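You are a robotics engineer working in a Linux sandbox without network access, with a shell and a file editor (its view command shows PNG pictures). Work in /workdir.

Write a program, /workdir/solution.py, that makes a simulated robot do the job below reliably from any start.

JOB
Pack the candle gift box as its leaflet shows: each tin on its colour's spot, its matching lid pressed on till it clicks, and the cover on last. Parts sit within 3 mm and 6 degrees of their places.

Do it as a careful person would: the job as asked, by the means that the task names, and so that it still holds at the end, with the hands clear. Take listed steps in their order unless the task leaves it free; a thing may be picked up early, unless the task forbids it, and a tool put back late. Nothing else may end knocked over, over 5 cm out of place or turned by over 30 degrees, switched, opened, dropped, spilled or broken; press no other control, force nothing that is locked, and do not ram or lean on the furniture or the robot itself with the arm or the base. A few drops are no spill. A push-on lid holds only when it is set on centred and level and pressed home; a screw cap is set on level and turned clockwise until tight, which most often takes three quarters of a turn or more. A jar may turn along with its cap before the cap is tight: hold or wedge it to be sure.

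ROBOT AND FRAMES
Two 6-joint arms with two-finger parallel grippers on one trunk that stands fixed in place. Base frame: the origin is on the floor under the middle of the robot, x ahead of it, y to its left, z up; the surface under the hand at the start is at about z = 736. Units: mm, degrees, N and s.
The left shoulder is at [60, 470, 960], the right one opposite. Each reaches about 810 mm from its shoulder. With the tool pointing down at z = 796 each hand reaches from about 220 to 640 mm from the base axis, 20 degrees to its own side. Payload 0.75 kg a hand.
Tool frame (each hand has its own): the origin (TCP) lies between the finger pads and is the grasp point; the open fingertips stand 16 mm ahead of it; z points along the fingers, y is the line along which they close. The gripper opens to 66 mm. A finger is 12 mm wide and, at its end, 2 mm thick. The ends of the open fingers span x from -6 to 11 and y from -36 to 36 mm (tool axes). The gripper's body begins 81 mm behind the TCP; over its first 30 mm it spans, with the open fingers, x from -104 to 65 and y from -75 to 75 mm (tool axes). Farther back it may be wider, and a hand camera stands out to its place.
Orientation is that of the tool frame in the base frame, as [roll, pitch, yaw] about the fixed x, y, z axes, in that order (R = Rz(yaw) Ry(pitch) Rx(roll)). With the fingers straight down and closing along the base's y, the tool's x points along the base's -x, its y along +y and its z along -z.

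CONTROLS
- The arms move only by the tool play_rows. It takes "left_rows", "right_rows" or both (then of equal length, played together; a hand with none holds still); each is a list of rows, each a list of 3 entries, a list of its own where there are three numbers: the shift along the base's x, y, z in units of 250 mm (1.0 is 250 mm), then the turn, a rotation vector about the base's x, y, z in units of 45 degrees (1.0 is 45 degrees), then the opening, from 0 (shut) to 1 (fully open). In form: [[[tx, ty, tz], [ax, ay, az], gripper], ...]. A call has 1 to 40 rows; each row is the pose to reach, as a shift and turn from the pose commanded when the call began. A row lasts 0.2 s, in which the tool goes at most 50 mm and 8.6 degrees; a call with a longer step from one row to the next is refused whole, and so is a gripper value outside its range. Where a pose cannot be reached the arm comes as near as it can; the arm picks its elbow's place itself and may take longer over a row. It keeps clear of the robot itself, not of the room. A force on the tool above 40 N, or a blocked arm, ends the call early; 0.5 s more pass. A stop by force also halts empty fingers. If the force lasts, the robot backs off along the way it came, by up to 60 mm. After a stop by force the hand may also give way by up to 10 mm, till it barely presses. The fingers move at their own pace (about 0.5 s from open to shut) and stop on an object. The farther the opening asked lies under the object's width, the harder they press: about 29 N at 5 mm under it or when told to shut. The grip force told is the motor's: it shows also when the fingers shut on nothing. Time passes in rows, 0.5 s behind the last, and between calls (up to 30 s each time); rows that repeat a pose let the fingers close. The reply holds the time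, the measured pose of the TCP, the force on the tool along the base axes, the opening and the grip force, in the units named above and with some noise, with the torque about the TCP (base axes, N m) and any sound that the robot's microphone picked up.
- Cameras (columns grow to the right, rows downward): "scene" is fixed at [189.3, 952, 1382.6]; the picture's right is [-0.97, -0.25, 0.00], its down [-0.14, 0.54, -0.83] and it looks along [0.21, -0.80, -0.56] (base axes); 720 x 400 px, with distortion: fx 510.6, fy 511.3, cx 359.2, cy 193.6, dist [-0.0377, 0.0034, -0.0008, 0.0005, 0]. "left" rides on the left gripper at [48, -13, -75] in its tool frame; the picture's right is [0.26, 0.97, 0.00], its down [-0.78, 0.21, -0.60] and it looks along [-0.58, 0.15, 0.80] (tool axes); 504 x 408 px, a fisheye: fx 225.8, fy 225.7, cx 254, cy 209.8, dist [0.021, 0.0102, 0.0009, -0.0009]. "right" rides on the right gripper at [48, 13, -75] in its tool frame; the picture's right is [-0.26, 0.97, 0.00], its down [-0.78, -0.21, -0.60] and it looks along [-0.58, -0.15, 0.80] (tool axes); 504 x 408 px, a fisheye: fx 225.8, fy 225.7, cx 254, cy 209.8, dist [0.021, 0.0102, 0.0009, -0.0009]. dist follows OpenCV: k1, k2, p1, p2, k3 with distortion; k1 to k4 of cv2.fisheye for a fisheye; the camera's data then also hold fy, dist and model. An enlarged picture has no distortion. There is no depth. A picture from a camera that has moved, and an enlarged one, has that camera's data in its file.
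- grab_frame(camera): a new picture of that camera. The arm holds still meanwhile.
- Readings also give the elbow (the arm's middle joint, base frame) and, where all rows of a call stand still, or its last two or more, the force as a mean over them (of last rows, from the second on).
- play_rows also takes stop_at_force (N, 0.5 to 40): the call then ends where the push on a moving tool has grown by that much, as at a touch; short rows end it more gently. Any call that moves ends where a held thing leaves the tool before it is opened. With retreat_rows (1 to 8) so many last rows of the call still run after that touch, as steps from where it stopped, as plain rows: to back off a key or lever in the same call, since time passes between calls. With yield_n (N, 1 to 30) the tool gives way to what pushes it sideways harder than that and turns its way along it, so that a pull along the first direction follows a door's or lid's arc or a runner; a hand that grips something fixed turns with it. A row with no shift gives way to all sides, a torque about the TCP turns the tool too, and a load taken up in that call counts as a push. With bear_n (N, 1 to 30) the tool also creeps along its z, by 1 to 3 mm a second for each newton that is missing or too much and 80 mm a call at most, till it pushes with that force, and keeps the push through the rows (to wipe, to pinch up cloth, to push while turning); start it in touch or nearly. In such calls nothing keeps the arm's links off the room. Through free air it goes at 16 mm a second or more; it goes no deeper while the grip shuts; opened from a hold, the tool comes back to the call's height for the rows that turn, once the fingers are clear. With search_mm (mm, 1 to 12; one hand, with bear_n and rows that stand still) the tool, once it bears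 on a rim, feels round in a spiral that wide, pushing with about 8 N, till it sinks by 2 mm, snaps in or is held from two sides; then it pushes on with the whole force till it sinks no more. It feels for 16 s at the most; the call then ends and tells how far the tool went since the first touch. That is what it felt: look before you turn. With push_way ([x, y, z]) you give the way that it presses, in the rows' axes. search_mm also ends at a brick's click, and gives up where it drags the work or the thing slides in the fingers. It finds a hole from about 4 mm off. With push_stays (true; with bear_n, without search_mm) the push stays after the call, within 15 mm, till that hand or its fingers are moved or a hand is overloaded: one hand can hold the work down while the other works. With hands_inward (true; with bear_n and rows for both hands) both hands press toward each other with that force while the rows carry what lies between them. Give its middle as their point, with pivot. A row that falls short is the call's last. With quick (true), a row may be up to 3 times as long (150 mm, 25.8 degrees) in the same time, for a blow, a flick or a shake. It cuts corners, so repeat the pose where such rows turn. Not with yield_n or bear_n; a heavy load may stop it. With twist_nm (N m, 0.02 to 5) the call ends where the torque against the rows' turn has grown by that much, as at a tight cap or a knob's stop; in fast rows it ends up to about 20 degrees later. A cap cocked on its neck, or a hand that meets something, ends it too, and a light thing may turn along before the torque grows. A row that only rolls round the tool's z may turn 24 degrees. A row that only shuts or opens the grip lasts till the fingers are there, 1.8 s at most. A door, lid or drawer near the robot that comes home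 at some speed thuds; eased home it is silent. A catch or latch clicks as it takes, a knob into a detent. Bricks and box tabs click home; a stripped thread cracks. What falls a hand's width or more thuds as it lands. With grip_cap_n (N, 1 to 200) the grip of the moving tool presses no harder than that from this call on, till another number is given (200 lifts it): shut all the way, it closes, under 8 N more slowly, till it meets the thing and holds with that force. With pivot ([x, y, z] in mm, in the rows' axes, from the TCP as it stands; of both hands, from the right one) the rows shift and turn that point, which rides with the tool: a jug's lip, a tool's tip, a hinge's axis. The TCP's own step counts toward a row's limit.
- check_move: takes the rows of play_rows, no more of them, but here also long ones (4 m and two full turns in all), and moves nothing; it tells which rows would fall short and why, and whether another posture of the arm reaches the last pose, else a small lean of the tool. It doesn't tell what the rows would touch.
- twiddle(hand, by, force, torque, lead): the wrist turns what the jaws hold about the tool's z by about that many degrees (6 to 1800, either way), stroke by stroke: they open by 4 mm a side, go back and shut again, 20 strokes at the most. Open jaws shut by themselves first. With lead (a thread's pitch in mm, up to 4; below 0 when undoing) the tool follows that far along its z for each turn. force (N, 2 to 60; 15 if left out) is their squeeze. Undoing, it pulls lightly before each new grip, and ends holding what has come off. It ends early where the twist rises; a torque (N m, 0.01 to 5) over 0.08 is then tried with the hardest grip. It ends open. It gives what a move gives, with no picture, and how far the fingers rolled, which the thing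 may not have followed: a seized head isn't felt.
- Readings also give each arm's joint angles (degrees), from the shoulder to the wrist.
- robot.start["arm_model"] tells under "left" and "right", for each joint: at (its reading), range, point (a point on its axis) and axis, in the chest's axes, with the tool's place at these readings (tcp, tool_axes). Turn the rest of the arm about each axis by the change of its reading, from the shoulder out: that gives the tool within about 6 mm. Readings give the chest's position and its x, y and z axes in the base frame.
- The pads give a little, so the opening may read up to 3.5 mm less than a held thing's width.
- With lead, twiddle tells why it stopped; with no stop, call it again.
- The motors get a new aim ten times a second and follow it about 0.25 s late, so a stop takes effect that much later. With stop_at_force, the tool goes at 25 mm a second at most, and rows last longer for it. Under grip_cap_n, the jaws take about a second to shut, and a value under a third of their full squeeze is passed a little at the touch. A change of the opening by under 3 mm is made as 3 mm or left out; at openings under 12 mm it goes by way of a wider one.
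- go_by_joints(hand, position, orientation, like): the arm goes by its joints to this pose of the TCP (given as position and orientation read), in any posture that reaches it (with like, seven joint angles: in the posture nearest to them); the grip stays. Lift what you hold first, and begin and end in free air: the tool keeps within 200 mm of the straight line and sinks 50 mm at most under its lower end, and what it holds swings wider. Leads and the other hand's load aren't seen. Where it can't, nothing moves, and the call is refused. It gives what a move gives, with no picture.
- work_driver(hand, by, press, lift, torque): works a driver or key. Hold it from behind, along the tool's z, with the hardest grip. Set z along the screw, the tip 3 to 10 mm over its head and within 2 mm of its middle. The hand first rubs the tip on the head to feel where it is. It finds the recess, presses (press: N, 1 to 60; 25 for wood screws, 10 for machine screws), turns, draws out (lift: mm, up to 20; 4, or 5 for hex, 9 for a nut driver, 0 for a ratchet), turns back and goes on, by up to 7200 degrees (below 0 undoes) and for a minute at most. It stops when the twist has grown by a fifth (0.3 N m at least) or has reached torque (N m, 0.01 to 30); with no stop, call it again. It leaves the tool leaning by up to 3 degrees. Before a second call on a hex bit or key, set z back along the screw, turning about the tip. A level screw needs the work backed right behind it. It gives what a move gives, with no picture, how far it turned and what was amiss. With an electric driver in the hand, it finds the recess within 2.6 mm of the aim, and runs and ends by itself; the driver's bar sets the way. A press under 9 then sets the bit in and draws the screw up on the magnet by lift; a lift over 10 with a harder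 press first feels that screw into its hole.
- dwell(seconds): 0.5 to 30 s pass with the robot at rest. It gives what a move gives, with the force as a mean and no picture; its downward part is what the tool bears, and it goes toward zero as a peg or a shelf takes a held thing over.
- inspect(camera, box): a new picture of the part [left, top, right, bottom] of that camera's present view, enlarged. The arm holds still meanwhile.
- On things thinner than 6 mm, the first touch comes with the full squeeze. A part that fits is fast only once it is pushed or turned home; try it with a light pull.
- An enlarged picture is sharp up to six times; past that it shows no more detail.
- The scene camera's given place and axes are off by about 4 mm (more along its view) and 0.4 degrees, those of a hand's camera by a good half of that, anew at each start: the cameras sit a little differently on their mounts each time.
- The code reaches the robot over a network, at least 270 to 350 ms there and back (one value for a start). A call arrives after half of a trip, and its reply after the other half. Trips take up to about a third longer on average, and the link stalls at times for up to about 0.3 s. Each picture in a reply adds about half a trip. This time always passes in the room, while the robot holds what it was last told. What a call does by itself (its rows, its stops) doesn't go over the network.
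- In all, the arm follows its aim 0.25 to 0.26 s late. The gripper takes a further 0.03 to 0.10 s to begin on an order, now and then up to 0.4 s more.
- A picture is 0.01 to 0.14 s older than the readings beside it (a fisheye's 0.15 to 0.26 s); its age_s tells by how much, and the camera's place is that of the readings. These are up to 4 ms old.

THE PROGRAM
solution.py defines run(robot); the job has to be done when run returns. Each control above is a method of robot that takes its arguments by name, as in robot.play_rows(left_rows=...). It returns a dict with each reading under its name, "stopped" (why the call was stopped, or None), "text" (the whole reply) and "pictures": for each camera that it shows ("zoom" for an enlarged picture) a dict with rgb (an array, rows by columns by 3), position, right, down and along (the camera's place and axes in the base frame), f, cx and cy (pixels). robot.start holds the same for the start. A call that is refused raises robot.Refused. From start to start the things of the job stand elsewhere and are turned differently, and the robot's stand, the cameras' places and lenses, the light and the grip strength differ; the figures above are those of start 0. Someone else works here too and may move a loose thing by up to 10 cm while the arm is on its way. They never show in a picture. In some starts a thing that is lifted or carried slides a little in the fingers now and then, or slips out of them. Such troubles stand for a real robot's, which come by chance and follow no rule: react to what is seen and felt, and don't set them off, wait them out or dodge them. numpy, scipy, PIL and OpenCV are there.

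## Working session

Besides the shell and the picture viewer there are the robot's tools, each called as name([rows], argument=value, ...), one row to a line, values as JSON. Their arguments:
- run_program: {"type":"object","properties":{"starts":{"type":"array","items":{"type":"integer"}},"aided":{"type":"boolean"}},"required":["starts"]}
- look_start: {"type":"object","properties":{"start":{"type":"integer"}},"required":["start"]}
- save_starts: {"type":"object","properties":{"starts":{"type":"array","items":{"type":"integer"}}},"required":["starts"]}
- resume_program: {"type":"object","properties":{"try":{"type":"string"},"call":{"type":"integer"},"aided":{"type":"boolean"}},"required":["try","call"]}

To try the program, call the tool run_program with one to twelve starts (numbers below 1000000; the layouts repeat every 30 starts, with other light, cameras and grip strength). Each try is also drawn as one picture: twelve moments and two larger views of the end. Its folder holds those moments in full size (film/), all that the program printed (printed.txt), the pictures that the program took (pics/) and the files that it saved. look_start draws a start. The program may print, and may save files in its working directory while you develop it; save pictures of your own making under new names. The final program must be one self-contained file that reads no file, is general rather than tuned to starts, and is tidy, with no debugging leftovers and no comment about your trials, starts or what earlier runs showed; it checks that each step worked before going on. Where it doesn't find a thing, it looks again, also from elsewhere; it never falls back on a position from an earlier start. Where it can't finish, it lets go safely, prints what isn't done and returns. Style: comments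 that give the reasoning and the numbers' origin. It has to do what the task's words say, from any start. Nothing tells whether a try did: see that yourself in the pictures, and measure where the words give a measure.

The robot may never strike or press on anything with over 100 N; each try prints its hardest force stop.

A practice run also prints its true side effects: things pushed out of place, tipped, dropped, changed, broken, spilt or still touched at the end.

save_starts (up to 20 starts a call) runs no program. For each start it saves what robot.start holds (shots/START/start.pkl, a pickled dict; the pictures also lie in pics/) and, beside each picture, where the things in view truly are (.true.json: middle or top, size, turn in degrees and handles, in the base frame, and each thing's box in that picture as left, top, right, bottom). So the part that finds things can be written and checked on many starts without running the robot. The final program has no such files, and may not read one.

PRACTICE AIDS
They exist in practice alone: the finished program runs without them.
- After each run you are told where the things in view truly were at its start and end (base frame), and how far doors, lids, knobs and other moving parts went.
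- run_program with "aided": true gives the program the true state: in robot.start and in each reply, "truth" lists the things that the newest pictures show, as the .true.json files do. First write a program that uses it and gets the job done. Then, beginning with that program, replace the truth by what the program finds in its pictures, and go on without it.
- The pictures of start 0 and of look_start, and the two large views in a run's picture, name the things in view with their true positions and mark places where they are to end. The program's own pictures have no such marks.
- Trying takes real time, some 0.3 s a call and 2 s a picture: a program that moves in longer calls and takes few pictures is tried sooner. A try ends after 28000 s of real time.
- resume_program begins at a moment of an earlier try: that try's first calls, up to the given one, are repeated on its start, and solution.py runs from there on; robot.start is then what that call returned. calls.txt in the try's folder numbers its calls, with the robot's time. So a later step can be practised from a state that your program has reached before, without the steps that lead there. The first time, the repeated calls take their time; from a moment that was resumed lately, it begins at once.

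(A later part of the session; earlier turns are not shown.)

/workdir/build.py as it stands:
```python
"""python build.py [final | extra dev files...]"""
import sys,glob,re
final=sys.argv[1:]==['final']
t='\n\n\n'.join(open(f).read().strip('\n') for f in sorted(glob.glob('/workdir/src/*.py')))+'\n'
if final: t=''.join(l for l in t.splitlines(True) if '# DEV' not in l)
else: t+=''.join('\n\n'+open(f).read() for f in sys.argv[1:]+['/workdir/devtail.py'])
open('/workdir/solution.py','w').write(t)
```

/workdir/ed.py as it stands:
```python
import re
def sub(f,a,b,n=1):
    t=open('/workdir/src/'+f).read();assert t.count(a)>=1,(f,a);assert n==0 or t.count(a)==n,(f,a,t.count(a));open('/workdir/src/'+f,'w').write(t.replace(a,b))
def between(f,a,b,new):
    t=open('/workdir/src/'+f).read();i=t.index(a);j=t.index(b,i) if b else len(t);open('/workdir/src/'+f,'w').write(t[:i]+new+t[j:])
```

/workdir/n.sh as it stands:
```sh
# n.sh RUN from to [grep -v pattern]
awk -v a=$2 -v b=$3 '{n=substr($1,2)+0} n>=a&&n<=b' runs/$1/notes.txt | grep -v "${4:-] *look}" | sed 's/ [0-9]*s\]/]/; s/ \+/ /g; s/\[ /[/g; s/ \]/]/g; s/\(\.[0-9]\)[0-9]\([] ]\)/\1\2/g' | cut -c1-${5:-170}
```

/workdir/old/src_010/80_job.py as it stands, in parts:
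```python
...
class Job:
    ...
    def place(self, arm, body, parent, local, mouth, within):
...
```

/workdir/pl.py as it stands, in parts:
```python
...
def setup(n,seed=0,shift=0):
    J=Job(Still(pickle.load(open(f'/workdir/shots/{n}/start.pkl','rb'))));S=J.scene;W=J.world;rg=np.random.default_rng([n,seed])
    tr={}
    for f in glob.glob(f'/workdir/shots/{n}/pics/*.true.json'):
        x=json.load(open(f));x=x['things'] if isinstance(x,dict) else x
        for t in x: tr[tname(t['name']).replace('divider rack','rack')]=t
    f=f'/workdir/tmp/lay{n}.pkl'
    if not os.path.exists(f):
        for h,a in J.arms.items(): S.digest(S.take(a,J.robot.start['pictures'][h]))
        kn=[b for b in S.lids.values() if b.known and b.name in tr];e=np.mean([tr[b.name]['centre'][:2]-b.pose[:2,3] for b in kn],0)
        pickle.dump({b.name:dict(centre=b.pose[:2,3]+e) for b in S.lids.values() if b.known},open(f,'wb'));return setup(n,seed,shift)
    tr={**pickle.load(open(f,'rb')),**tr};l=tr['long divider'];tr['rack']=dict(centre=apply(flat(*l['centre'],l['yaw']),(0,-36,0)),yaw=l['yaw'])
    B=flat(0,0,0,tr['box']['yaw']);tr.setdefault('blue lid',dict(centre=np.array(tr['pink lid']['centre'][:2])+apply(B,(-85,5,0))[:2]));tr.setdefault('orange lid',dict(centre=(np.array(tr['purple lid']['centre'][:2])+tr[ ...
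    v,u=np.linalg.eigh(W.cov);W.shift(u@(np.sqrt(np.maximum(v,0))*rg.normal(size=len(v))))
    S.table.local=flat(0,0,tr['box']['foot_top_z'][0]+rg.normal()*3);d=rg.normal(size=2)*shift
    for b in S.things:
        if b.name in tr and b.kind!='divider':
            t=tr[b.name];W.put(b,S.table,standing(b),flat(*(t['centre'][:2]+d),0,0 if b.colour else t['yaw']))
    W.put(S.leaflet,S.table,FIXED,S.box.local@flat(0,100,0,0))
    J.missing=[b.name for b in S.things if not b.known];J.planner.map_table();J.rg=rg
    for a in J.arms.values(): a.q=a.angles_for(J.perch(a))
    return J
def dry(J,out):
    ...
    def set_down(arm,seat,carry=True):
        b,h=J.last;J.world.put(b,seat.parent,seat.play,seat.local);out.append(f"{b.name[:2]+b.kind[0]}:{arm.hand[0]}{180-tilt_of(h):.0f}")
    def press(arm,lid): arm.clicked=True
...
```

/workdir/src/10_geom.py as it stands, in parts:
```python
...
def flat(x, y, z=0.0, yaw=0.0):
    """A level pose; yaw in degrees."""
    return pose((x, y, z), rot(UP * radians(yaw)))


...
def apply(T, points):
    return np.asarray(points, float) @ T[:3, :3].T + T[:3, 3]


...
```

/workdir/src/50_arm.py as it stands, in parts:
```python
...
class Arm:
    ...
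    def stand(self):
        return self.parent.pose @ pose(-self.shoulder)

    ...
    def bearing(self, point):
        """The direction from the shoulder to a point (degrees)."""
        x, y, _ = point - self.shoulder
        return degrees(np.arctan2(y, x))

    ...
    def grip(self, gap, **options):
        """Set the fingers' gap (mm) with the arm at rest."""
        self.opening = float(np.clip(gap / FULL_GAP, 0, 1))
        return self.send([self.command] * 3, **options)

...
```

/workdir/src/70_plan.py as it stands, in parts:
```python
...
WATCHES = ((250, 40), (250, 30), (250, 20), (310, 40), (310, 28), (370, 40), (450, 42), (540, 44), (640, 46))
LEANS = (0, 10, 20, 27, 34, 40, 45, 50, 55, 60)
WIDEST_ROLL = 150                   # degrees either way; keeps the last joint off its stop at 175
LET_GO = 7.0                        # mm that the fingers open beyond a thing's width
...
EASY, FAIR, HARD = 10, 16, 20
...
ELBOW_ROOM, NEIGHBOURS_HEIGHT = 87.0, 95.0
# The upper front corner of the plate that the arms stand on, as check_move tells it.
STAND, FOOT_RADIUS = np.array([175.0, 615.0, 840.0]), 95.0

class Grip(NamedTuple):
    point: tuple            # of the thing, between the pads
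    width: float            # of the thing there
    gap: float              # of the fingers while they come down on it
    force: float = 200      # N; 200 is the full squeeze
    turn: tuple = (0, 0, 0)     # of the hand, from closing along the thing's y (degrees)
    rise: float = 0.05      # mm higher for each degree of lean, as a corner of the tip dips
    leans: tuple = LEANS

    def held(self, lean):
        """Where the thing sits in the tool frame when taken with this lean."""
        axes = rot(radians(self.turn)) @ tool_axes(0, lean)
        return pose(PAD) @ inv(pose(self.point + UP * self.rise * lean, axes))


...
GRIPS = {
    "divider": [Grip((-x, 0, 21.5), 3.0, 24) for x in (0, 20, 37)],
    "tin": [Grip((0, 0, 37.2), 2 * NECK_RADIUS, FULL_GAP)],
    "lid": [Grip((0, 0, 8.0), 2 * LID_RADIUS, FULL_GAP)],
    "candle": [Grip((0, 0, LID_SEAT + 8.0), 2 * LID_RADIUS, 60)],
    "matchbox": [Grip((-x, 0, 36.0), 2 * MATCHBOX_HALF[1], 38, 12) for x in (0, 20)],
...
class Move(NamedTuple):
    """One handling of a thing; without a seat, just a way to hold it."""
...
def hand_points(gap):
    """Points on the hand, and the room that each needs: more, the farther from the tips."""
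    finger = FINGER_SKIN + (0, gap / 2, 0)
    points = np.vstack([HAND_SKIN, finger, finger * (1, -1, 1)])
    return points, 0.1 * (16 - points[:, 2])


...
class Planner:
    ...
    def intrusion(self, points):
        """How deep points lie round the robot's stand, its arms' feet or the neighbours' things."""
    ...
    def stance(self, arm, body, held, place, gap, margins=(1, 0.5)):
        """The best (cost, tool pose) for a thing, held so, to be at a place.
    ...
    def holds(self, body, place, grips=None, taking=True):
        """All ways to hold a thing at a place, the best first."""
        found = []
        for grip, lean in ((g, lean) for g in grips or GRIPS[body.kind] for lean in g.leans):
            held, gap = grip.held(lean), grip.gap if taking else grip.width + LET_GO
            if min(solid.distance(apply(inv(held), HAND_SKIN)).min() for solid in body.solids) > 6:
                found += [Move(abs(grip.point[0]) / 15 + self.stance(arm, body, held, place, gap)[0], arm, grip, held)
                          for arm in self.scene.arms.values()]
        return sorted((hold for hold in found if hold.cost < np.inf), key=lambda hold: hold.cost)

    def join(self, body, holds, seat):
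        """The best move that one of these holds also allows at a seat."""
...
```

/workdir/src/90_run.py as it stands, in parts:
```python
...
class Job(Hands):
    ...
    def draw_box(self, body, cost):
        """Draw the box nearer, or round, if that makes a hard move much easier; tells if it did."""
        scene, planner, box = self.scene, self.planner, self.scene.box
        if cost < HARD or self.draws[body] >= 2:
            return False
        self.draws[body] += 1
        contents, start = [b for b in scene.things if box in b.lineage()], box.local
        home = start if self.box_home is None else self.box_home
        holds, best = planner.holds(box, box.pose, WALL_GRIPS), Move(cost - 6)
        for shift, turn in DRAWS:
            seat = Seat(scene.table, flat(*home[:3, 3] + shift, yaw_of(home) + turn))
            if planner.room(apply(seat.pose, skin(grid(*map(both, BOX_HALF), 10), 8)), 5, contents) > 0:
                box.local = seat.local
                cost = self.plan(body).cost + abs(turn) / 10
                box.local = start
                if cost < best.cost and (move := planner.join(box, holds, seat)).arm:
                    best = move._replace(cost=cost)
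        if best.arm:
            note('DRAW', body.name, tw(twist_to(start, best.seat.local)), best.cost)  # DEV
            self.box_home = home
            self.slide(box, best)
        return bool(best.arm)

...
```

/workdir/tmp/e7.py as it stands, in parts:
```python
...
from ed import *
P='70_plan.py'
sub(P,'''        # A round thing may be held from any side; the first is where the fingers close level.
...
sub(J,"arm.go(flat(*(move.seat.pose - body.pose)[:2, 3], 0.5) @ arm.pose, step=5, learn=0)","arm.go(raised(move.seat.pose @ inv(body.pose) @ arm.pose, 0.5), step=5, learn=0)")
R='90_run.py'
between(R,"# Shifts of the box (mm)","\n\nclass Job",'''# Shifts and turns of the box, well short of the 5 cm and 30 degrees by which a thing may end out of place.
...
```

run_program(starts=[70], aided=true)

```text
start 70: the program ran to its end; ended at 35 s after 104 calls; force stops 0; side effects: none; picture: runs/030_start70/film.png
truly, at the start (base frame, mm): teal gift box middle [563.0, -393.0, 760.0], turned -130.0 degrees; long divider middle [659.0, -158.0, 762.0], turned -127.0 degrees; short divider middle [630.0, -136.0, 762.0], turned -127.0 degrees; short divider middle [601.0, -114.0, 762.0], turned -127.0 degrees; purple candle tin middle [475.0, -696.0, 764.0], turned -156.0 degrees; pink candle tin middle [278.0, -625.0, 764.0], turned -155.0 degrees; yellow candle tin middle [403.0, -745.0, 764.0], turned -145.0 degrees; green candle tin middle [394.0, -610.0, 764.0], turned -134.0 degrees; blue candle tin middle [477.0, -579.0, 764.0], turned -95.0 degrees; orange candle tin middle [341.0, -681.0, 764.0], turned -87.0 degrees; long matchbox middle [473.0, -257.0, 764.0], turned -143.0 degrees; teal box cover middle [750.0, -245.0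, 772.0], turned -132.0 degrees; purple tin lid middle [333.0, -456.0, 750.0], turned -131.0 degrees; pink tin lid middle [336.0, -568.0, 750.0], turned -131.0 degrees; yellow tin lid middle [215.0, -573.0, 750.0], turned -129.0 degrees; green tin lid middle [413.0, -374.0, 750.0], turned -155.0 degrees
truly, at the end (base frame, mm): teal gift box middle [563.0, -393.0, 760.0], turned -130.0 degrees; long divider middle [659.0, -158.0, 762.0], turned -127.0 degrees; short divider middle [630.0, -136.0, 762.0], turned -127.0 degrees; short divider middle [601.0, -114.0, 762.0], turned -127.0 degrees; purple candle tin middle [475.0, -696.0, 764.0], turned -156.0 degrees; pink candle tin middle [278.0, -625.0, 764.0], turned -155.0 degrees; yellow candle tin middle [403.0, -745.0, 764.0], turned -145.0 degrees; green candle tin middle [394.0, -610.0, 764.0], turned -134.0 degrees; blue candle tin middle [477.0, -579.0, 764.0], turned -95.0 degrees; orange candle tin middle [341.0, -681.0, 764.0], turned -87.0 degrees; long matchbox middle [473.0, -257.0, 764.0], turned -143.0 degrees; teal box cover middle [750.0, -245.0, 772.0], turned -132.0 degrees; purple tin lid middle [333.0, -456.0, 750.0], turned -131.0 degrees; pink tin lid middle [336.0, -568.0, 750.0], turned -131.0 degrees; yellow tin lid middle [215.0, -573.0, 750.0], turned -129.0 degrees; green tin lid middle [413.0, -374.0, 750.0], turned -155.0 degrees
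(215, -573) 0 183
  B  B  B  B  B  B  B  B  B  B  B  B  B
 11 25 29 19 19 19 10 10 10 10 18 20 20
(215, -573) 20 235
  .  B  B  B  B  B  B  B  B  B  B  B  B
  0  8 18 19 23 36 36 36 36 31 31 22 18
(190, -540) 0 145
  B  B  B  B  B  B  B  B  B  B  B  B  B
 37 42 43 42 39 39 33 18 19 35 39 39 43
(190, -540) 20 198
  B  B  B  B  B  B  B  B  B  B  B  B  B
 20 30 35 38 46 55 50 57 37 46 47 46 38
(240, -470) 0 177
  B  B  B  B  .  .  .  .  .  B  B  B  B
  3  2  0  0  5  8  0  7  6  0  0  0  4
(240, -470) 20 229
  .  .  B  B  B  B  B  B  B  B  B  .  .
  0  0  6  6 20 29 23 28 24 10  6  0  0
(260, -560) 0 216
  .  .  .  .  .  .  .  .  .  .  .  .  .
  0  0  0  0  0  0  0  0  0  0  0  0  0
(260, -560) 20 268
  .  .  .  .  B  B  s  B  B  .  B  .  .
  0  0  0  0  2  5 10 10 10 10  5  0  0
right hand would fall short: row 3, 4 (row 3: the arm would meet the robot's body; short by 13.0 mm and 0.0 degrees; no clear posture reaches the last pose from here; it does with the tool turned by [-3.0, 15.0, 0.0] degrees about the base axes)
```

```bash
cd /workdir && cat > tmp/e8.py <<'E'
import sys;sys.path.insert(0,'/workdir')
from ed import *
P='70_plan.py'
sub(P,"LEANS = (0, 10, 20, 27, 34, 40, 45, 50, 55, 60)\n","# The wrist leans back to reach far, and forward to keep off the robot's stand.\nLEANS = (0, 10, 20, 27, 34, 40, 45, 50, 55, 60, -15, -27)\n")
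between(P,"# The upper front corner of the plate","\n\nclass Grip",'''# The upper front corner of the plate that the arms stand on, and the size of their feet, as
# check_move tells them, plus 20 mm for the difference between a hand's true and read place.
STAND, FOOT_RADIUS = np.array([190.0, 630.0, 855.0]), 125.0
''')
sub(P,"self.rise * lean,","self.rise * abs(lean),")
sub(P,'''                found += [Move(abs(grip.point[0]) / 15 + self.stance(arm, body, held, place, gap)[0], arm, grip, held)
''','''                # A grip off the middle sags, and a camera that leans forward sees little.
                extra = abs(grip.point[0]) / 15 + 3 * (grip.leans is LEANS and lean < 0)
                found += [Move(extra + self.stance(arm, body, held, place, gap)[0], arm, grip, held)
''')
E
python tmp/e8.py; cat > tmp/q.py <<'E'
import sys;sys.path.insert(0,'/workdir')
from pl import *
J=setup(70);a=J.arms['right'];g=GRIPS['lid'][0]
for p in ((215,-573),(240,-470),(260,-560)):
    for lean in (0,20,-15,-27):
        P=np.array([*p,743.]);print(p,lean,''.join(f'{J.planner.intrusion(apply(flat(*P,a.bearing(P)+d)@inv(g.held(lean)),hand_points(66)[0])):3.0f}' for d in range(-135,136,22)))
E
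python tmp/q.py; sed -i "s/{180-tilt_of(h):.0f}/{(180-tilt_of(h))*np.sign(h[0,2]+1e-9):.0f}/" pl.py;  time timeout 550 python pl.py '[(n,0,0) for n in (70,100,109)+tuple(range(17))+(18,19)]' v
```

```text
(215, -573) 0  26 40 44 34 34 34 26 26 26 26 33 35 35
(215, -573) 20   6 23 33 34 38 51 51 51 51 46 46 37 33
(215, -573) -15  41 50 47 37 32 27 15 11 11 11 24 31 36
(215, -573) -27  51 61 46 36 30 21  5  4  0  4 16 28 48
(240, -470) 0  21 27 21 22 20 23 15 22 21 19 22 26 21
(240, -470) 20   5  9 21 33 39 53 48 54 39 37 22 14  6
(240, -470) -15  41 35 21  8  4  2  0  0  5  8 21 29 42
(240, -470) -27  57 35 27 11  0  0  0  0  0  5 20 33 54
(260, -560) 0   0  4 10  8  8  0  3  0  1  2  5  8 10
(260, -560) 20   0  0  0  5 17 20 25 25 25 25 20 11  3
(260, -560) -15  23 21 21  9  0  0  0  0  0  0  0  4 17
(260, -560) -27  39 33 28  9  0  0  0  0  0  0  0  2 21
(70, 0, 0) [] [] 7 17 lod:r-34 fid:r-20 sed:r-20 ort:r0 blt:r0 grt:r0 yet:r0 pit:r0 put:r-10 orl:r0 bll:r0 grl:r0 yel:r27 pil:r0 pul:r-10 mam:r0 coc:r-45
(100, 0, 0) [] ['cover'] 259 17 lod:r-40 fid:r-34 sed:r-34 ort:r0 blt:r0 grt:r-10 yet:r0 pit:r15 put:r-10 orl:r27 bll:r0 grl:r-10 pil:r0 pul:r-10 yel:r27 yel:r0 mam:r0
(109, 0, 0) [] [] 5 17 lod:l0 fid:l-10 sed:l-10 ort:l0 blt:l0 grt:l0 yet:l-10 pit:l0 put:l0 orl:l0 bll:l0 grl:l0 yel:l0 pil:l0 pul:l0 mam:l0 coc:l0
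(0, 0, 0) [] [] 14 24 lod:l0 fid:l-10 sed:l-10 ort:r-27 ort:l-20 blt:r-34 blt:l-20 grt:r-20 grt:l-27 yet:r-20 yet:l-27 pit:r-20 pit:l-27 put:r-34 put:l-20 orl:l-20 bll:l-10 grl:l0 yel:r0 yel:l-20 pil:l-27 pul:l-10 mam:l-10 coc:l0
(1, 0, 0) [] [] 13 22 lod:l0 fid:l-10 sed:l-10 ort:r-34 blt:l-34 grt:r-10 grt:l0 yet:r-10 yet:l-20 pit:r-10 pit:l-10 put:r-27 put:l0 orl:l-20 bll:l-10 grl:l-10 yel:r0 yel:l-10 pil:l-27 pul:l-10 mam:l-20 coc:l0
(2, 0, 0) [] [] 15 22 lod:l0 fid:l-10 sed:l-10 ort:r-34 blt:l-27 grt:r-10 grt:l0 yet:r-27 yet:l-10 pit:r-10 pit:l0 put:r-20 put:l0 orl:l-10 bll:l-10 grl:l0 yel:r0 yel:l-10 pil:l-20 pul:l-10 mam:l-10 coc:l0
(3, 0, 0) [] [] 17 23 lod:l0 fid:l-10 sed:l-10 ort:r-40 blt:l-34 grt:r-27 grt:l-27 yet:r-27 yet:l-27 pit:r-27 pit:l-27 put:r-27 put:l-27 orl:l-27 bll:l-20 grl:l-10 yel:r0 yel:l-20 pil:r-10 pil:l-10 pul:l-10 mam:l-20 coc:l-10
(4, 0, 0) [] [] 15 21 lod:l0 fid:l-10 sed:l-10 ort:r0 ort:l-10 blt:l-20 grt:l-34 yet:r-20 yet:l0 pit:r0 pit:l-10 put:r-40 put:l0 orl:l-10 bll:l-10 grl:l-10 yel:l-27 pil:l-20 pul:l-10 mam:l0 coc:l0
(5, 0, 0) [] [] 15 23 lod:l0 fid:l-10 sed:l-10 ort:r-20 ort:l-10 blt:l-27 grt:r-20 grt:l0 yet:r-27 yet:l-20 pit:r-20 pit:l-10 put:r-34 put:l0 orl:l-20 bll:l-10 grl:l0 yel:r0 yel:l-20 pil:l-27 pul:l-10 mam:l-20 coc:l-10
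(6, 0, 0) [] [] 23 22 lod:l0 fid:l-10 sed:l-10 ort:r-10 ort:l-27 blt:l-27 grt:r-20 grt:l-27 pit:r0 pit:l-27 put:r-34 put:l-20 yet:r-45 yet:l-20 orl:l-20 bll:l-10 grl:l-10 yel:l-34 pil:l-27 pul:l-10 mam:l-10 coc:l0
(7, 0, 0) [] [] 384 23 lod:l0 fid:l-10 sed:l-10 ort:r-10 ort:l0 blt:l-20 grt:r-10 grt:l0 pit:r-10 pit:l0 put:r-27 put:l0 yet:r-50 yet:l-10 orl:l-10 bll:l-10 grl:l0 yel:r0 yel:l-10 pil:l-20 pul:l-10 mam:l-10 coc:l0
(8, 0, 0) [] [] 15 20 lod:l0 fid:l-10 sed:l-10 blt:l-10 ort:r-20 ort:l-10 grt:l-27 yet:r-20 yet:l-10 pit:l-34 put:r-34 put:l-10 orl:l-10 bll:l0 grl:l0 yel:l-27 pil:l-20 pul:l-10 mam:l0 coc:l0
(9, 0, 0) [] [] 13 21 lod:l0 fid:l-10 sed:l-10 ort:r-27 blt:l-27 grt:r-10 grt:l0 yet:r-10 yet:l-10 pit:r-10 pit:l0 put:r-20 put:l0 orl:l-20 bll:l-10 grl:l0 yel:l-34 pil:l-27 pul:l-10 mam:l-10 coc:l0
(10, 0, 0) [] [] 14 22 lod:l0 fid:l-10 sed:l-10 ort:r-10 ort:l0 blt:l-27 grt:l-34 yet:r-20 yet:l0 pit:r-10 pit:l0 put:r-34 put:l0 orl:l-20 bll:l-10 grl:l0 yel:r-10 yel:l0 pil:l-27 pul:l-10 mam:l0 coc:l0
(11, 0, 0) [] [] 24 24 lod:l-10 fid:l-10 sed:l-10 ort:r-20 ort:l-10 blt:l-34 grt:r-20 grt:l0 pit:r-20 pit:l-10 put:r-27 put:l-10 yet:r-45 yet:l-20 orl:l-27 bll:l-20 grl:l0 yel:r0 yel:l-20 pil:r-10 pil:l-10 pul:l-10 mam:l-27 coc:l-10
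(12, 0, 0) [] [] 15 21 lod:l0 fid:l-10 sed:l-20 ort:r-27 ort:l0 blt:l-20 grt:l-34 yet:r-27 yet:l-10 pit:r-20 pit:l-10 put:r-27 put:l-10 orl:l-10 bll:l-10 grl:l0 yel:l-34 pil:l-20 pul:l-10 mam:l0 coc:l0
(13, 0, 0) [] [] 24 25 lod:l-10 fid:l-10 sed:l-10 blt:r-27 blt:l-27 ort:r-27 ort:l-27 grt:r-27 grt:l-27 yet:r-34 yet:l-27 pit:r-27 pit:l-27 put:r-27 put:l-27 orl:l-27 bll:l-27 grl:l0 yel:r-10 yel:l-20 pil:r-10 pil:l-20 pul:l-10 mam:l-20 coc:l-20
(14, 0, 0) [] [] 12 20 lod:l0 fid:l-10 sed:l0 ort:r-27 ort:l0 blt:l-10 grt:l-27 yet:r-27 yet:l0 pit:l-34 put:r-34 put:l0 orl:l-10 bll:l0 grl:l0 yel:l-27 pil:l-10 pul:l-10 mam:l0 coc:l0
(15, 0, 0) [] [] 14 21 lod:l0 fid:l-10 sed:l-10 ort:r-10 ort:l0 blt:l-20 grt:l-34 yet:r-20 yet:l0 pit:r-10 pit:l0 put:r-27 put:l0 orl:l-10 bll:l-10 grl:l0 yel:l-27 pil:l-20 pul:l-10 mam:l0 coc:l0
(16, 0, 0) [] [] 15 22 lod:l0 fid:l-10 sed:l-10 ort:r-10 ort:l-10 blt:l-27 grt:l-34 yet:r-40 yet:l-10 pit:r0 pit:l-10 put:r-27 put:l-10 orl:l-10 bll:l-10 grl:l0 yel:r-10 yel:l0 pil:l-27 pul:l-10 mam:l0 coc:l0
(18, 0, 0) [] [] 16 23 lod:l0 fid:l-10 sed:l-10 ort:r0 ort:l-20 blt:l-27 grt:r0 grt:l-20 yet:r0 yet:l-20 pit:r0 pit:l-20 put:r-34 put:l-10 orl:l-20 bll:l-10 grl:l0 yel:r-10 yel:l-10 pil:l-34 pul:l-10 mam:l-10 coc:l0
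(19, 0, 0) [] [] 15 23 lod:l0 fid:l-10 sed:l-10 ort:r-20 ort:l0 blt:l-20 grt:r-20 grt:l0 yet:r-20 yet:l-10 pit:r-20 pit:l0 put:r-20 put:l0 orl:l-20 bll:l-10 grl:l0 yel:r0 yel:l-10 pil:l-27 pul:l-10 mam:l-10 coc:l0
    yellow lid intr 29 cost 36 head 0
    yellow tin intr 0 cost 14 head 30
    second short divider intr 1 cost 5 head -93
    cover intr 0 cost 18 head 34
    yellow tin intr 0 cost 14 head 30
    yellow tin intr 0 cost 21 head 30
real	8m41.150s
user	15m47.286s
sys	0m0.193s
```

```bash
cd /workdir && cat > tmp/e9.py <<'E'
import sys;sys.path.insert(0,'/workdir')
from ed import *
sub('90_run.py','''        if cost < HARD or self.draws[body] >= 2:
''','''        # Round things go in from any side, and nothing helps a thing that no hand gets at.
        if cost < HARD or body.colour or self.draws[body] >= 2 or not planner.holds(body, body.pose):
''')
E
python tmp/e9.py; sed -i "s/np.sign(h\[0,2\]+1e-9)/np.sign(1e-9-h[0,2])/" pl.py; python build.py; bash n.sh 029_start72 640 668 "settle|  look" 200
```

```text
[642] look left 0.2s jump [0.3 -0.1 -0.2 -0.1 0.2 0.] err [-6. -4.8] spread 2.4 dz 0.8 missed []
[644] look left 0.2s jump [-0.2 0.1 0.2 -0. -0. 0.] err [-6. -4.8] spread 2.5 dz 0.8 missed []
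[644] settle 0 [-0.1 0.7 -0.6 0.1 0. -0.1]
[645] settle 0 [0.1 0.1 -0.4 0.1 0.0 -0.1]
[646] gripped green tin 51.2 [0.2 0.1 0.4 0.0 0. 0.0] [1.4 -1.2 8.1]
[647] look left 0.2s jump [-0.3 -0. 0.1 0. 0. 0.] err [-5.9 -4.9] spread 2.5 dz 0.8 missed []
[647] own (82, 0.63) (203, 0.87) off [-1.9 -0.5 0.4 -0.0 -0.0 0.] slid [0.3 -0.1 -0.5 -0.0 -0.0 0.] 51.2 [1.4 -1.2 8.1]
[647] settle 0 [1.8 -0.8 1.5 0.0 0.0 -0.]
[648] settle 1 [-3.3 -0.7 -5.1 0.2 0.2 -0.3]
[648] TROUBLE something is in the left hand's way
[651] look left 0.2s jump [0.2 -0.1 -0. -0.1 -0. 0.1] err [-5.5 -4.4] spread 2.3 dz 0.8 missed []
[651] own (100, 0.87) None off [-0.8 -3.1 12.8 -0.1 0.5 -0.2] slid [1.3 0.1 6.7 -0.0 0.5 0.0] 51.2 [1.2 -0.3 0.]
[653] look left 0.1s jump [0.1 -0. 0.1 0. -0. -0.] err [-5.4 -4.2] spread 2.3 dz 0.8 missed []
[653] own (101, 0.82) None off [-0.5 1.5 5.0 -0.1 0.1 0.2] slid [1.3 0.0 6.8 -0.0 0.6 0.0] 51.2 [-0.5 1. 0.1]
[653] settle 0 [-1.1 -1.3 -3. -0.0 -0.2 -0.2]
[654] down -1.5 short 2.1 [-1.2 2.4 3.9]
[655] look left 0.1s jump [-0. -0. 0. 0. -0. -0.] err [-5.4 -4.2] spread 2.2 dz 0.8 missed []
[655] own (102, 0.81) None off [-0.2 0.8 0.7 -0.2 0.1 0.3] slid [1.3 0.0 6.8 -0.0 0.5 -0.] 51.2 [-1.2 2.4 3.9]
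[659] look left 0.1s jump [0. -0.1 -0.2 0. -0. 0.] err [-5.6 -4.9] spread 2.1 dz 0.8 missed []
[659] own (91, 0.83) None off [0. 1.1 0. 0. 0. 0.] slid None 66.0 [3.3 -2.9 -2.]
[659] gauge (89, 0.82) [0.0 0.3 0.7 0.6 -0.4 0.]
[659] placed green tin [1.1 -0. 0.]
[659] PLAN green tin 0.5 ('left', 10, 'box', array([508.49, 68.7]), 0)
[659] MOVE green tin 0.5 box 0
[661] look left 0.1s jump [0. 0.1 -0.1 0. -0. 0.] err [-5.3 -4.9] spread 2.2 dz 0.8 missed []
[663] look left 0.1s jump [0.1 -0.2 0. 0. -0. -0.1] err [-5.2 -4.4] spread 2.0 dz 0.8 missed []
[663] settle 0 [0.5 1. -1.0 0.3 -0.0 -0.]
[664] settle 0 [0.6 0.8 0.1 0.3 -0.0 0.]
[665] gripped green tin 51.6 [1. 0.3 0.3 0.1 -0.1 0.0] [-0.9 3.1 2.9]
[668] look left 0.2s jump [0.1 0.1 0. -0. 0.1 -0.1] err [-5.4 -5.] spread 2.3 dz 0.8 missed []
[668] own (120, 0.72) (252, 0.76) off [-2.8 2.1 48.7 0.0 0.4 -0.0] slid [0.7 -0. -0.3 -0.0 -0.0 0.0] 51.6 [-1.7 1.3 0.6]
```

run_program(starts=[70,130,100], aided=true)

```text
start 70: the program ran to its end; ended at 1090 s after 549 calls; force stops 0; side effects: none; picture: runs/031_start70/film.png
truly, at the start (base frame, mm): teal gift box middle [563.0, -393.0, 760.0], turned -130.0 degrees; long divider middle [659.0, -158.0, 762.0], turned -127.0 degrees; short divider middle [630.0, -136.0, 762.0], turned -127.0 degrees; short divider middle [601.0, -114.0, 762.0], turned -127.0 degrees; purple candle tin middle [475.0, -696.0, 764.0], turned -156.0 degrees; pink candle tin middle [278.0, -625.0, 764.0], turned -155.0 degrees; yellow candle tin middle [403.0, -745.0, 764.0], turned -145.0 degrees; green candle tin middle [394.0, -610.0, 764.0], turned -134.0 degrees; blue candle tin middle [477.0, -579.0, 764.0], turned -95.0 degrees; orange candle tin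 middle [341.0, -681.0, 764.0], turned -87.0 degrees; long matchbox middle [473.0, -257.0, 764.0], turned -143.0 degrees; teal box cover middle [750.0, -245.0, 772.0], turned -132.0 degrees; purple tin lid middle [333.0, -456.0, 750.0], turned -131.0 degrees; pink tin lid middle [336.0, -568.0, 750.0], turned -131.0 degrees; yellow tin lid middle [215.0, -573.0, 750.0], turned -129.0 degrees; green tin lid middle [413.0, -374.0, 750.0], turned -155.0 degrees
truly, at the end (base frame, mm): teal gift box middle [562.0, -392.0, 760.0], turned -130.0 degrees; long divider middle [571.0, -382.0, 760.0], turned -130.0 degrees; short divider middle [551.0, -405.0, 760.0], turned 140.0 degrees; short divider middle [591.0, -359.0, 760.0], turned 140.0 degrees; purple candle tin middle [633.0, -355.0, 767.0], turned 180.0 degrees; blue candle tin middle [548.0, -363.0, 767.0], turned -62.0 degrees; long matchbox middle [504.0, -462.0, 767.0], turned 140.0 degrees; teal box cover middle [563.0, -393.0, 787.0], turned -130.0 degrees; green tin lid middle [586.0, -316.0, 783.0], turned -154.0 degrees; blue tin lid middle [548.0, -363.0, 783.0], turned -123.0 degrees; mould tube middle [103.0, -670.0, 778.0], turned -132.0 degrees; mould tube middle [161.0, -722.0, 778.0], turned -132.0 degrees; mould tube middle [220.0, -774.0, 778.0], turned -132.0 degrees; mould tube middle [278.0, -826.0, 778.0], turned -132.0 degrees; red tip plug middle [51.0, -729.0, 754.0], turned -132.0 degrees; red tip plug middle [109.0, -781.0, 754.0], turned -132.0 degrees
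The gift box is packed.
TRUE 15 [('cover', (1.4, 0)), ('yellow tin', (1.1, 0)), ('yellow lid', (1.1, 0))] tilt 0
{'BLOCKED': 0, 'CENTRE': 0, 'FIND': 4, 'REFIT': 5, 'DRAW': 0}

start 130: the program ran to its end; ended at 1689 s after 786 calls; force stops 0; side effects: none; picture: runs/031_start130/film.png
truly, at the start (base frame, mm): teal gift box middle [563.0, -393.0, 760.0], turned -130.0 degrees; long divider middle [659.0, -158.0, 762.0], turned -127.0 degrees; short divider middle [630.0, -136.0, 762.0], turned -127.0 degrees; short divider middle [601.0, -114.0, 762.0], turned -127.0 degrees; purple candle tin middle [475.0, -696.0, 764.0], turned -156.0 degrees; pink candle tin middle [278.0, -625.0, 764.0], turned -155.0 degrees; yellow candle tin middle [403.0, -745.0, 764.0], turned -145.0 degrees; green candle tin middle [394.0, -610.0, 764.0], turned -134.0 degrees; blue candle tin middle [477.0, -579.0, 764.0], turned -95.0 degrees; orange candle tin middle [341.0, -681.0, 764.0], turned -87.0 degrees; long matchbox middle [473.0, -257.0, 764.0], turned -143.0 degrees; teal box cover middle [750.0, -245.0, 772.0], turned -132.0 degrees; purple tin lid middle [333.0, -456.0, 750.0], turned -131.0 degrees; pink tin lid middle [336.0, -568.0, 750.0], turned -131.0 degrees; yellow tin lid middle [215.0, -573.0, 750.0], turned -129.0 degrees; green tin lid middle [413.0, -374.0, 750.0], turned -155.0 degrees
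truly, at the end (base frame, mm): teal gift box middle [562.0, -393.0, 760.0], turned -129.0 degrees; long divider middle [571.0, -383.0, 760.0], turned -130.0 degrees; short divider middle [552.0, -406.0, 760.0], turned 141.0 degrees; short divider middle [590.0, -359.0, 760.0], turned 141.0 degrees; purple candle tin middle [632.0, -355.0, 767.0], turned -180.0 degrees; pink candle tin middle [594.0, -402.0, 767.0], turned -137.0 degrees; yellow candle tin middle [556.0, -450.0, 767.0], turned -107.0 degrees; green candle tin middle [587.0, -316.0, 767.0], turned -85.0 degrees; blue candle tin middle [547.0, -364.0, 767.0], turned 132.0 degrees; orange candle tin middle [509.0, -410.0, 767.0], turned -38.0 degrees; long matchbox middle [504.0, -464.0, 767.0], turned 141.0 degrees; teal box cover middle [563.0, -392.0, 787.0], turned -130.0 degrees; purple tin lid middle [632.0, -355.0, 784.0], turned -125.0 degrees; pink tin lid middle [594.0, -402.0, 784.0], turned -115.0 degrees; green tin lid middle [587.0, -316.0, 784.0], turned -136.0 degrees; blue tin lid middle [547.0, -364.0, 784.0], turned -135.0 degrees
Setback: stopped in row 5 (right hand): the held thing left the tool
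Setback: stopped in row 8 (right hand): the held thing left the tool
Setback: the right arm has no clear way to [ 278. -569.  795.]
Setback: the pink tin is nowhere to be seen
The gift box is packed.
TRUE 15 [('green lid', (2.2, 0)), ('green tin', (2.0, 0)), ('yellow lid', (1.8, 0))] tilt 1
{'BLOCKED': 0, 'CENTRE': 1, 'FIND': 9, 'REFIT': 4, 'DRAW': 0}

start 100: the program ran to its end; ended at 106 s after 38 calls; force stops 0; side effects: cr cup1 was pushed out of place; cr cup0 was pushed out of place; picture: runs/031_start100/film.png
truly, at the start (base frame, mm): teal gift box middle [517.0, -217.0, 758.0], turned -130.0 degrees; long divider middle [613.0, 19.0, 761.0], turned -127.0 degrees; short divider middle [584.0, 40.0, 761.0], turned -127.0 degrees; short divider middle [555.0, 62.0, 761.0], turned -127.0 degrees; purple candle tin middle [430.0, -520.0, 762.0], turned -156.0 degrees; pink candle tin middle [232.0, -449.0, 762.0], turned -155.0 degrees; yellow candle tin middle [358.0, -569.0, 762.0], turned -145.0 degrees; green candle tin middle [348.0, -434.0, 762.0], turned -134.0 degrees; blue candle tin middle [432.0, -403.0, 762.0], turned -95.0 degrees; orange candle tin middle [295.0, -505.0, 762.0], turned -87.0 degrees; long matchbox middle [427.0, -81.0, 763.0], turned -143.0 degrees; teal box cover middle [704.0, -68.0, 770.0], turned -132.0 degrees; purple tin lid middle [288.0, -280.0, 749.0], turned -131.0 degrees; pink tin lid middle [291.0, -392.0, 749.0], turned -131.0 degrees; yellow tin lid middle [169.0, -397.0, 749.0], turned -129.0 degrees; green tin lid middle [367.0, -197.0, 749.0], turned -155.0 degrees
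truly, at the end (base frame, mm): teal gift box middle [517.0, -217.0, 758.0], turned -130.0 degrees; long divider middle [613.0, 19.0, 761.0], turned -127.0 degrees; short divider middle [584.0, 40.0, 761.0], turned -127.0 degrees; short divider middle [555.0, 62.0, 761.0], turned -127.0 degrees; purple candle tin middle [430.0, -520.0, 762.0], turned -156.0 degrees; pink candle tin middle [232.0, -449.0, 762.0], turned -155.0 degrees; yellow candle tin middle [358.0, -569.0, 762.0], turned -145.0 degrees; green candle tin middle [348.0, -434.0, 762.0], turned -134.0 degrees; blue candle tin middle [432.0, -403.0, 762.0], turned -95.0 degrees; orange candle tin middle [295.0, -505.0, 762.0], turned -87.0 degrees; long matchbox middle [427.0, -81.0, 763.0], turned -143.0 degrees; teal box cover middle [704.0, -68.0, 770.0], turned -132.0 degrees; purple tin lid middle [288.0, -280.0, 749.0], turned -131.0 degrees; pink tin lid middle [291.0, -392.0, 749.0], turned -131.0 degrees; yellow tin lid middle [169.0, -397.0, 749.0], turned -129.0 degrees; green tin lid middle [367.0, -197.0, 749.0], turned -155.0 degrees
The job was broken off: Trouble('the left arm has no clear way to [402.  82. 845.]')
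Setback while clearing the hands: the left arm has no clear way to [295. 471. 941.]
Setback while clearing the hands: the left arm has no clear way to [295. 471. 941.]
Setback while clearing the hands: the left arm has no clear way to [295. 471. 941.]
Not done: long divider, first short divider, second short divider, orange tin, blue tin, green tin, yellow tin, pink tin, purple tin, orange lid, blue lid, green lid, yellow lid, pink lid, purple lid, matchbox, cover
TRUE 13 [('pink tin', (387.4, 0)), ('purple tin', (375.1, 0)), ('yellow lid', (364.5, 0))] tilt 0
{'BLOCKED': 0, 'CENTRE': 0, 'FIND': 0, 'REFIT': 2, 'DRAW': 0}
```

View /workdir/runs/031_start100/film.png

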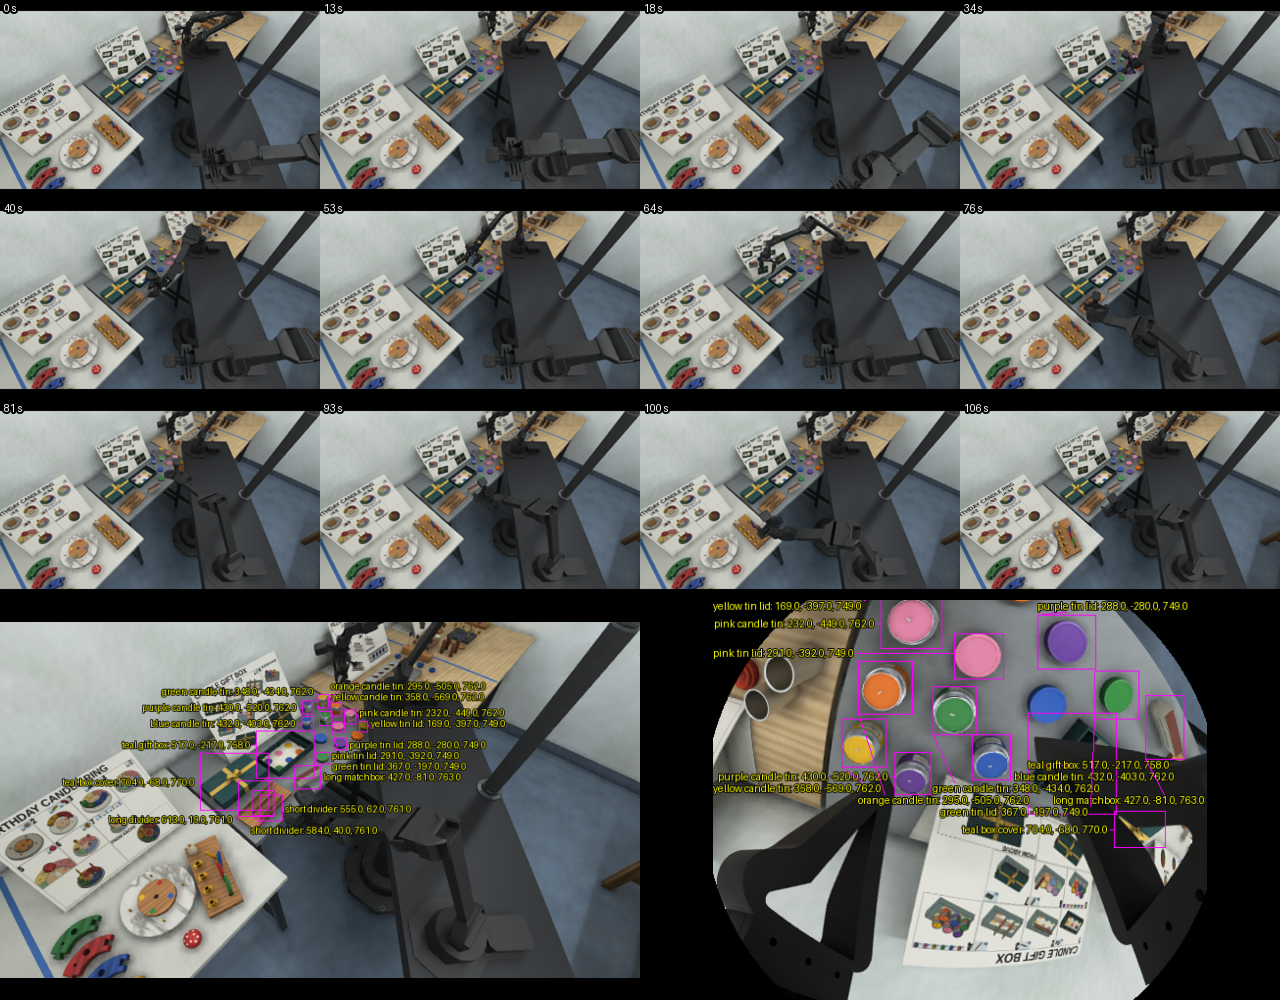

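```bash
cd /workdir && bash n.sh 031_start100 0 40 "FOUND" 150 | head -30; grep -E "TROUBLE|MOVE|FIND|ADOPT|FALLEN" runs/031_start130/notes.txt | cut -c1-130 | sed -n 1,45p
```

```text
[0] look left 1.0s jump [0. 0. 0. 0. 0. 0.] missed [] unknown ['box', 'cover', 'leaflet', 'rack', 'matchbox', 'orange lid', 'blue lid', 'green lid', '
[0] look right 1.4s jump [-20.5 6.3 4.8 -0.2 -0.7 0.2] err [-16.8 -48.] spread 1.5 dz -22.9 missed [] unknown ['box', 'cover', 'leaflet', 'rack', 'mat
[4] look left 1.0s jump [-0. 0. 0. 0. -0. 0.] missed [] unknown ['box', 'cover', 'leaflet', 'rack', 'matchbox', 'orange lid', 'blue lid', 'green lid',
[6] look right 1.5s jump [-2.6 2.2 2.2 -0.4 -1. 0.1] err [-18.8 -50.] spread 2.3 dz -18.9 missed [] unknown ['box', 'cover', 'rack', 'orange lid', 'ye
[8] look left 1.1s jump [-0. -0. 0. -0. -0. -0.] missed [] unknown ['box', 'cover', 'rack', 'orange lid', 'yellow lid']
[10] look right 2.7s jump [6.6 12.8 -7.8 -0.1 1.5 -1.2] err [-13. -51.] spread 12.9 dz -18.6 missed [] unknown ['yellow lid']
[13] look right 1.0s jump [-10.1 -18.7 -23.2 -2.6 5.1 -1.] err [-12.3 -49.6] spread 6.7 dz -25.9 missed [] unknown ['yellow lid']
[15] look right 0.6s jump [5.4 -2.2 -2.6 0.1 -0. 0.2] err [-4.1 -54.5] spread 4.2 dz -26.5 missed [] unknown ['yellow lid']
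[17] look right 0.6s jump [-6.2 1.4 1.2 -0.6 0.1 -0.1] err [-9.2 -51.6] spread 8.6 dz -27.9 missed [] unknown ['yellow lid']
[19] look right 0.6s jump [2.7 -2.4 -2.8 0.9 -0. 0.] err [-4. -54.6] spread 4.3 dz -27.8 missed [] unknown ['yellow lid']
[21] look right 0.8s jump [-1.7 -1.8 -0.4 -0.6 -0.1 -0.1] err [-3.9 -54.4] spread 4.6 dz -28.0 missed [] unknown ['yellow lid']
[23] look right 1.2s jump [-5.6 -2.1 0.2 -0. -0.1 0.1] err [-9.3 -50.] spread 10.7 dz -27.3 missed []
[25] REFIT 2 [('leaflet', (53, 0.22), (48, 0.97))]
[25] look right 0.6s jump [4.3 2.5 -1.5 0.1 0.1 -0.] err [-2.3 -53.3] spread 3.9 dz -27.3 missed []
[28] look left 0.6s jump [-9.6 -11.5 -30.4 -2.1 -1.2 -2.2] err [-3.1 -50.8] spread 7.3 dz -27.2 missed []
[30] look left 0.5s jump [-3. -2.2 15.1 -2.5 -0.4 0.5] err [-8.9 -50.] spread 5.6 dz -27.0 missed []
[32] REFIT 2 [('rack', (155, 0.00), (161, 0.86))]
[32] look left 3.5s jump [4.2 -5.8 2.5 -2.6 -0.1 -2.] err [-2.8 -54.7] spread 1.7 dz -24.7 missed [('box', 74, 0.0), ('leaflet', 48, 0.0), ('matchbox'
[33] TEXT ['left hand out of reach, approached as far as the arm can: row 8 (row 8: joint 4, 6 at its end (1 is at the shoulder); short by 6.0 mm and 
[34] look left 1.5s jump [5.2 -1.4 5.6 -2.1 -0.2 1.] err [-5.7 -51.4] spread 8.5 dz -22.7 missed [('pink tin', 26, 0.41)]
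[36] look left 0.5s jump [0.2 -5.4 -0.3 0.1 0.5 0.4] err [-1.8 -56.2] spread 4.8 dz -21.8 missed []
[38] look left 0.5s jump [-2.1 1.2 1.6 -0.8 0.3 -0.7] err [-1.4 -54.9] spread 3.8 dz -20.5 missed []
[38] Traceback (most recent call last):
 File "solution.py", line 2446, in run
 job.work()
 ~~~~~~~~^^
 File "solution.py", line 2407, in work
 self.survey()
 ~~~~~~~~~~~^^
 File "solution.py", line 1908, in survey
[31 82s] FIND purple tin [ 0. 0. 763.29]
[33 90s] FALLEN purple tin 1 0.46 (array([ 475.16, -693.24, 763.41]), 2.74)
[39 111s] FALLEN purple tin 3 0.69 (array([ 476.06, -693.78, 762.95]), 0.89)
[39 111s] ADOPT purple tin (59, 0.76) [ 475.85 -693.97 -0.29] 0.92
[39 111s] MOVE long divider 3.27 box 0
[66 163s] MOVE first short divider 3.31 box 0
[97 223s] MOVE second short divider 2.81 box 0
[123 274s] FIND yellow tin [ 403.12 -743.23 764.18]
[125 281s] MOVE orange tin 0.01 box 0
[145 318s] MOVE blue tin 0.01 box 0
[154 339s] TROUBLE stopped in row 5 (right hand): the held thing left the tool
[156 342s] FIND blue tin [ 496.46 -519.17 832.35]
[158 345s] FALLEN blue tin 1 0.62 (array([ 478.05, -558.4 , 770.69]), 89.83)
[164 371s] FALLEN blue tin 3 0.77 (array([ 481.02, -547.83, 769.88]), 90.69)
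[164 371s] ADOPT blue tin (42, 0.90) [ 476.05 -567.96 26.61] 90.62
[164 371s] MOVE blue tin 13.69 table 0
[184 420s] FIND purple tin [ 475.86 -694.32 763.88]
[186 425s] MOVE blue tin 0.01 box 0
[211 467s] MOVE green tin 0.02 box 0
[233 505s] MOVE yellow tin 0.00 box 0
[257 549s] MOVE pink tin 0.01 box 0
[265 566s] TROUBLE stopped in row 8 (right hand): the held thing left the tool
[267 570s] FIND pink tin [ 392.72 -539.62 833.62]
[269 572s] FALLEN pink tin 1 0.54 (array([ 338.64, -675.35, 765.3 ]), 176.48)
[275 593s] FALLEN pink tin 3 0.61 (array([ 338.71, -677.11, 764.35]), 177.65)
[275 593s] ADOPT pink tin (21, 0.76) [ 339.57 -677.58 41.65] 177.55
[275 593s] MOVE pink tin 11.26 table 90
[285 634s] TROUBLE the right arm has no clear way to [ 278. -569. 795.]
[297 655s] FIND pink tin [ 349.08 -389.89 762.88]
[299 660s] FALLEN pink tin 1 0.46 (array([ 348.24, -390.17, 763.22]), 177.45)
[305 679s] FALLEN pink tin 3 0.47 False
[307 697s] FALLEN pink tin 1 0.33 False
[309 701s] FALLEN pink tin 1 0.33 False
[311 705s] FALLEN pink tin 1 0.33 False
[313 710s] FALLEN pink tin 1 0.33 False
[315 715s] FALLEN pink tin 1 0.33 False
[317 719s] FALLEN pink tin 1 0.33 False
[319 726s] FALLEN pink tin 1 0.33 False
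[321 730s] FALLEN pink tin 1 0.33 False
[323 734s] FALLEN pink tin 1 0.33 False
[325 740s] FALLEN pink tin 1 0.33 False
[327 745s] FALLEN pink tin 1 0.33 False
[329 751s] FALLEN pink tin 1 0.33 False
[331 758s] FALLEN pink tin 1 0.33 False
[333 764s] FALLEN pink tin 1 0.33 False
```

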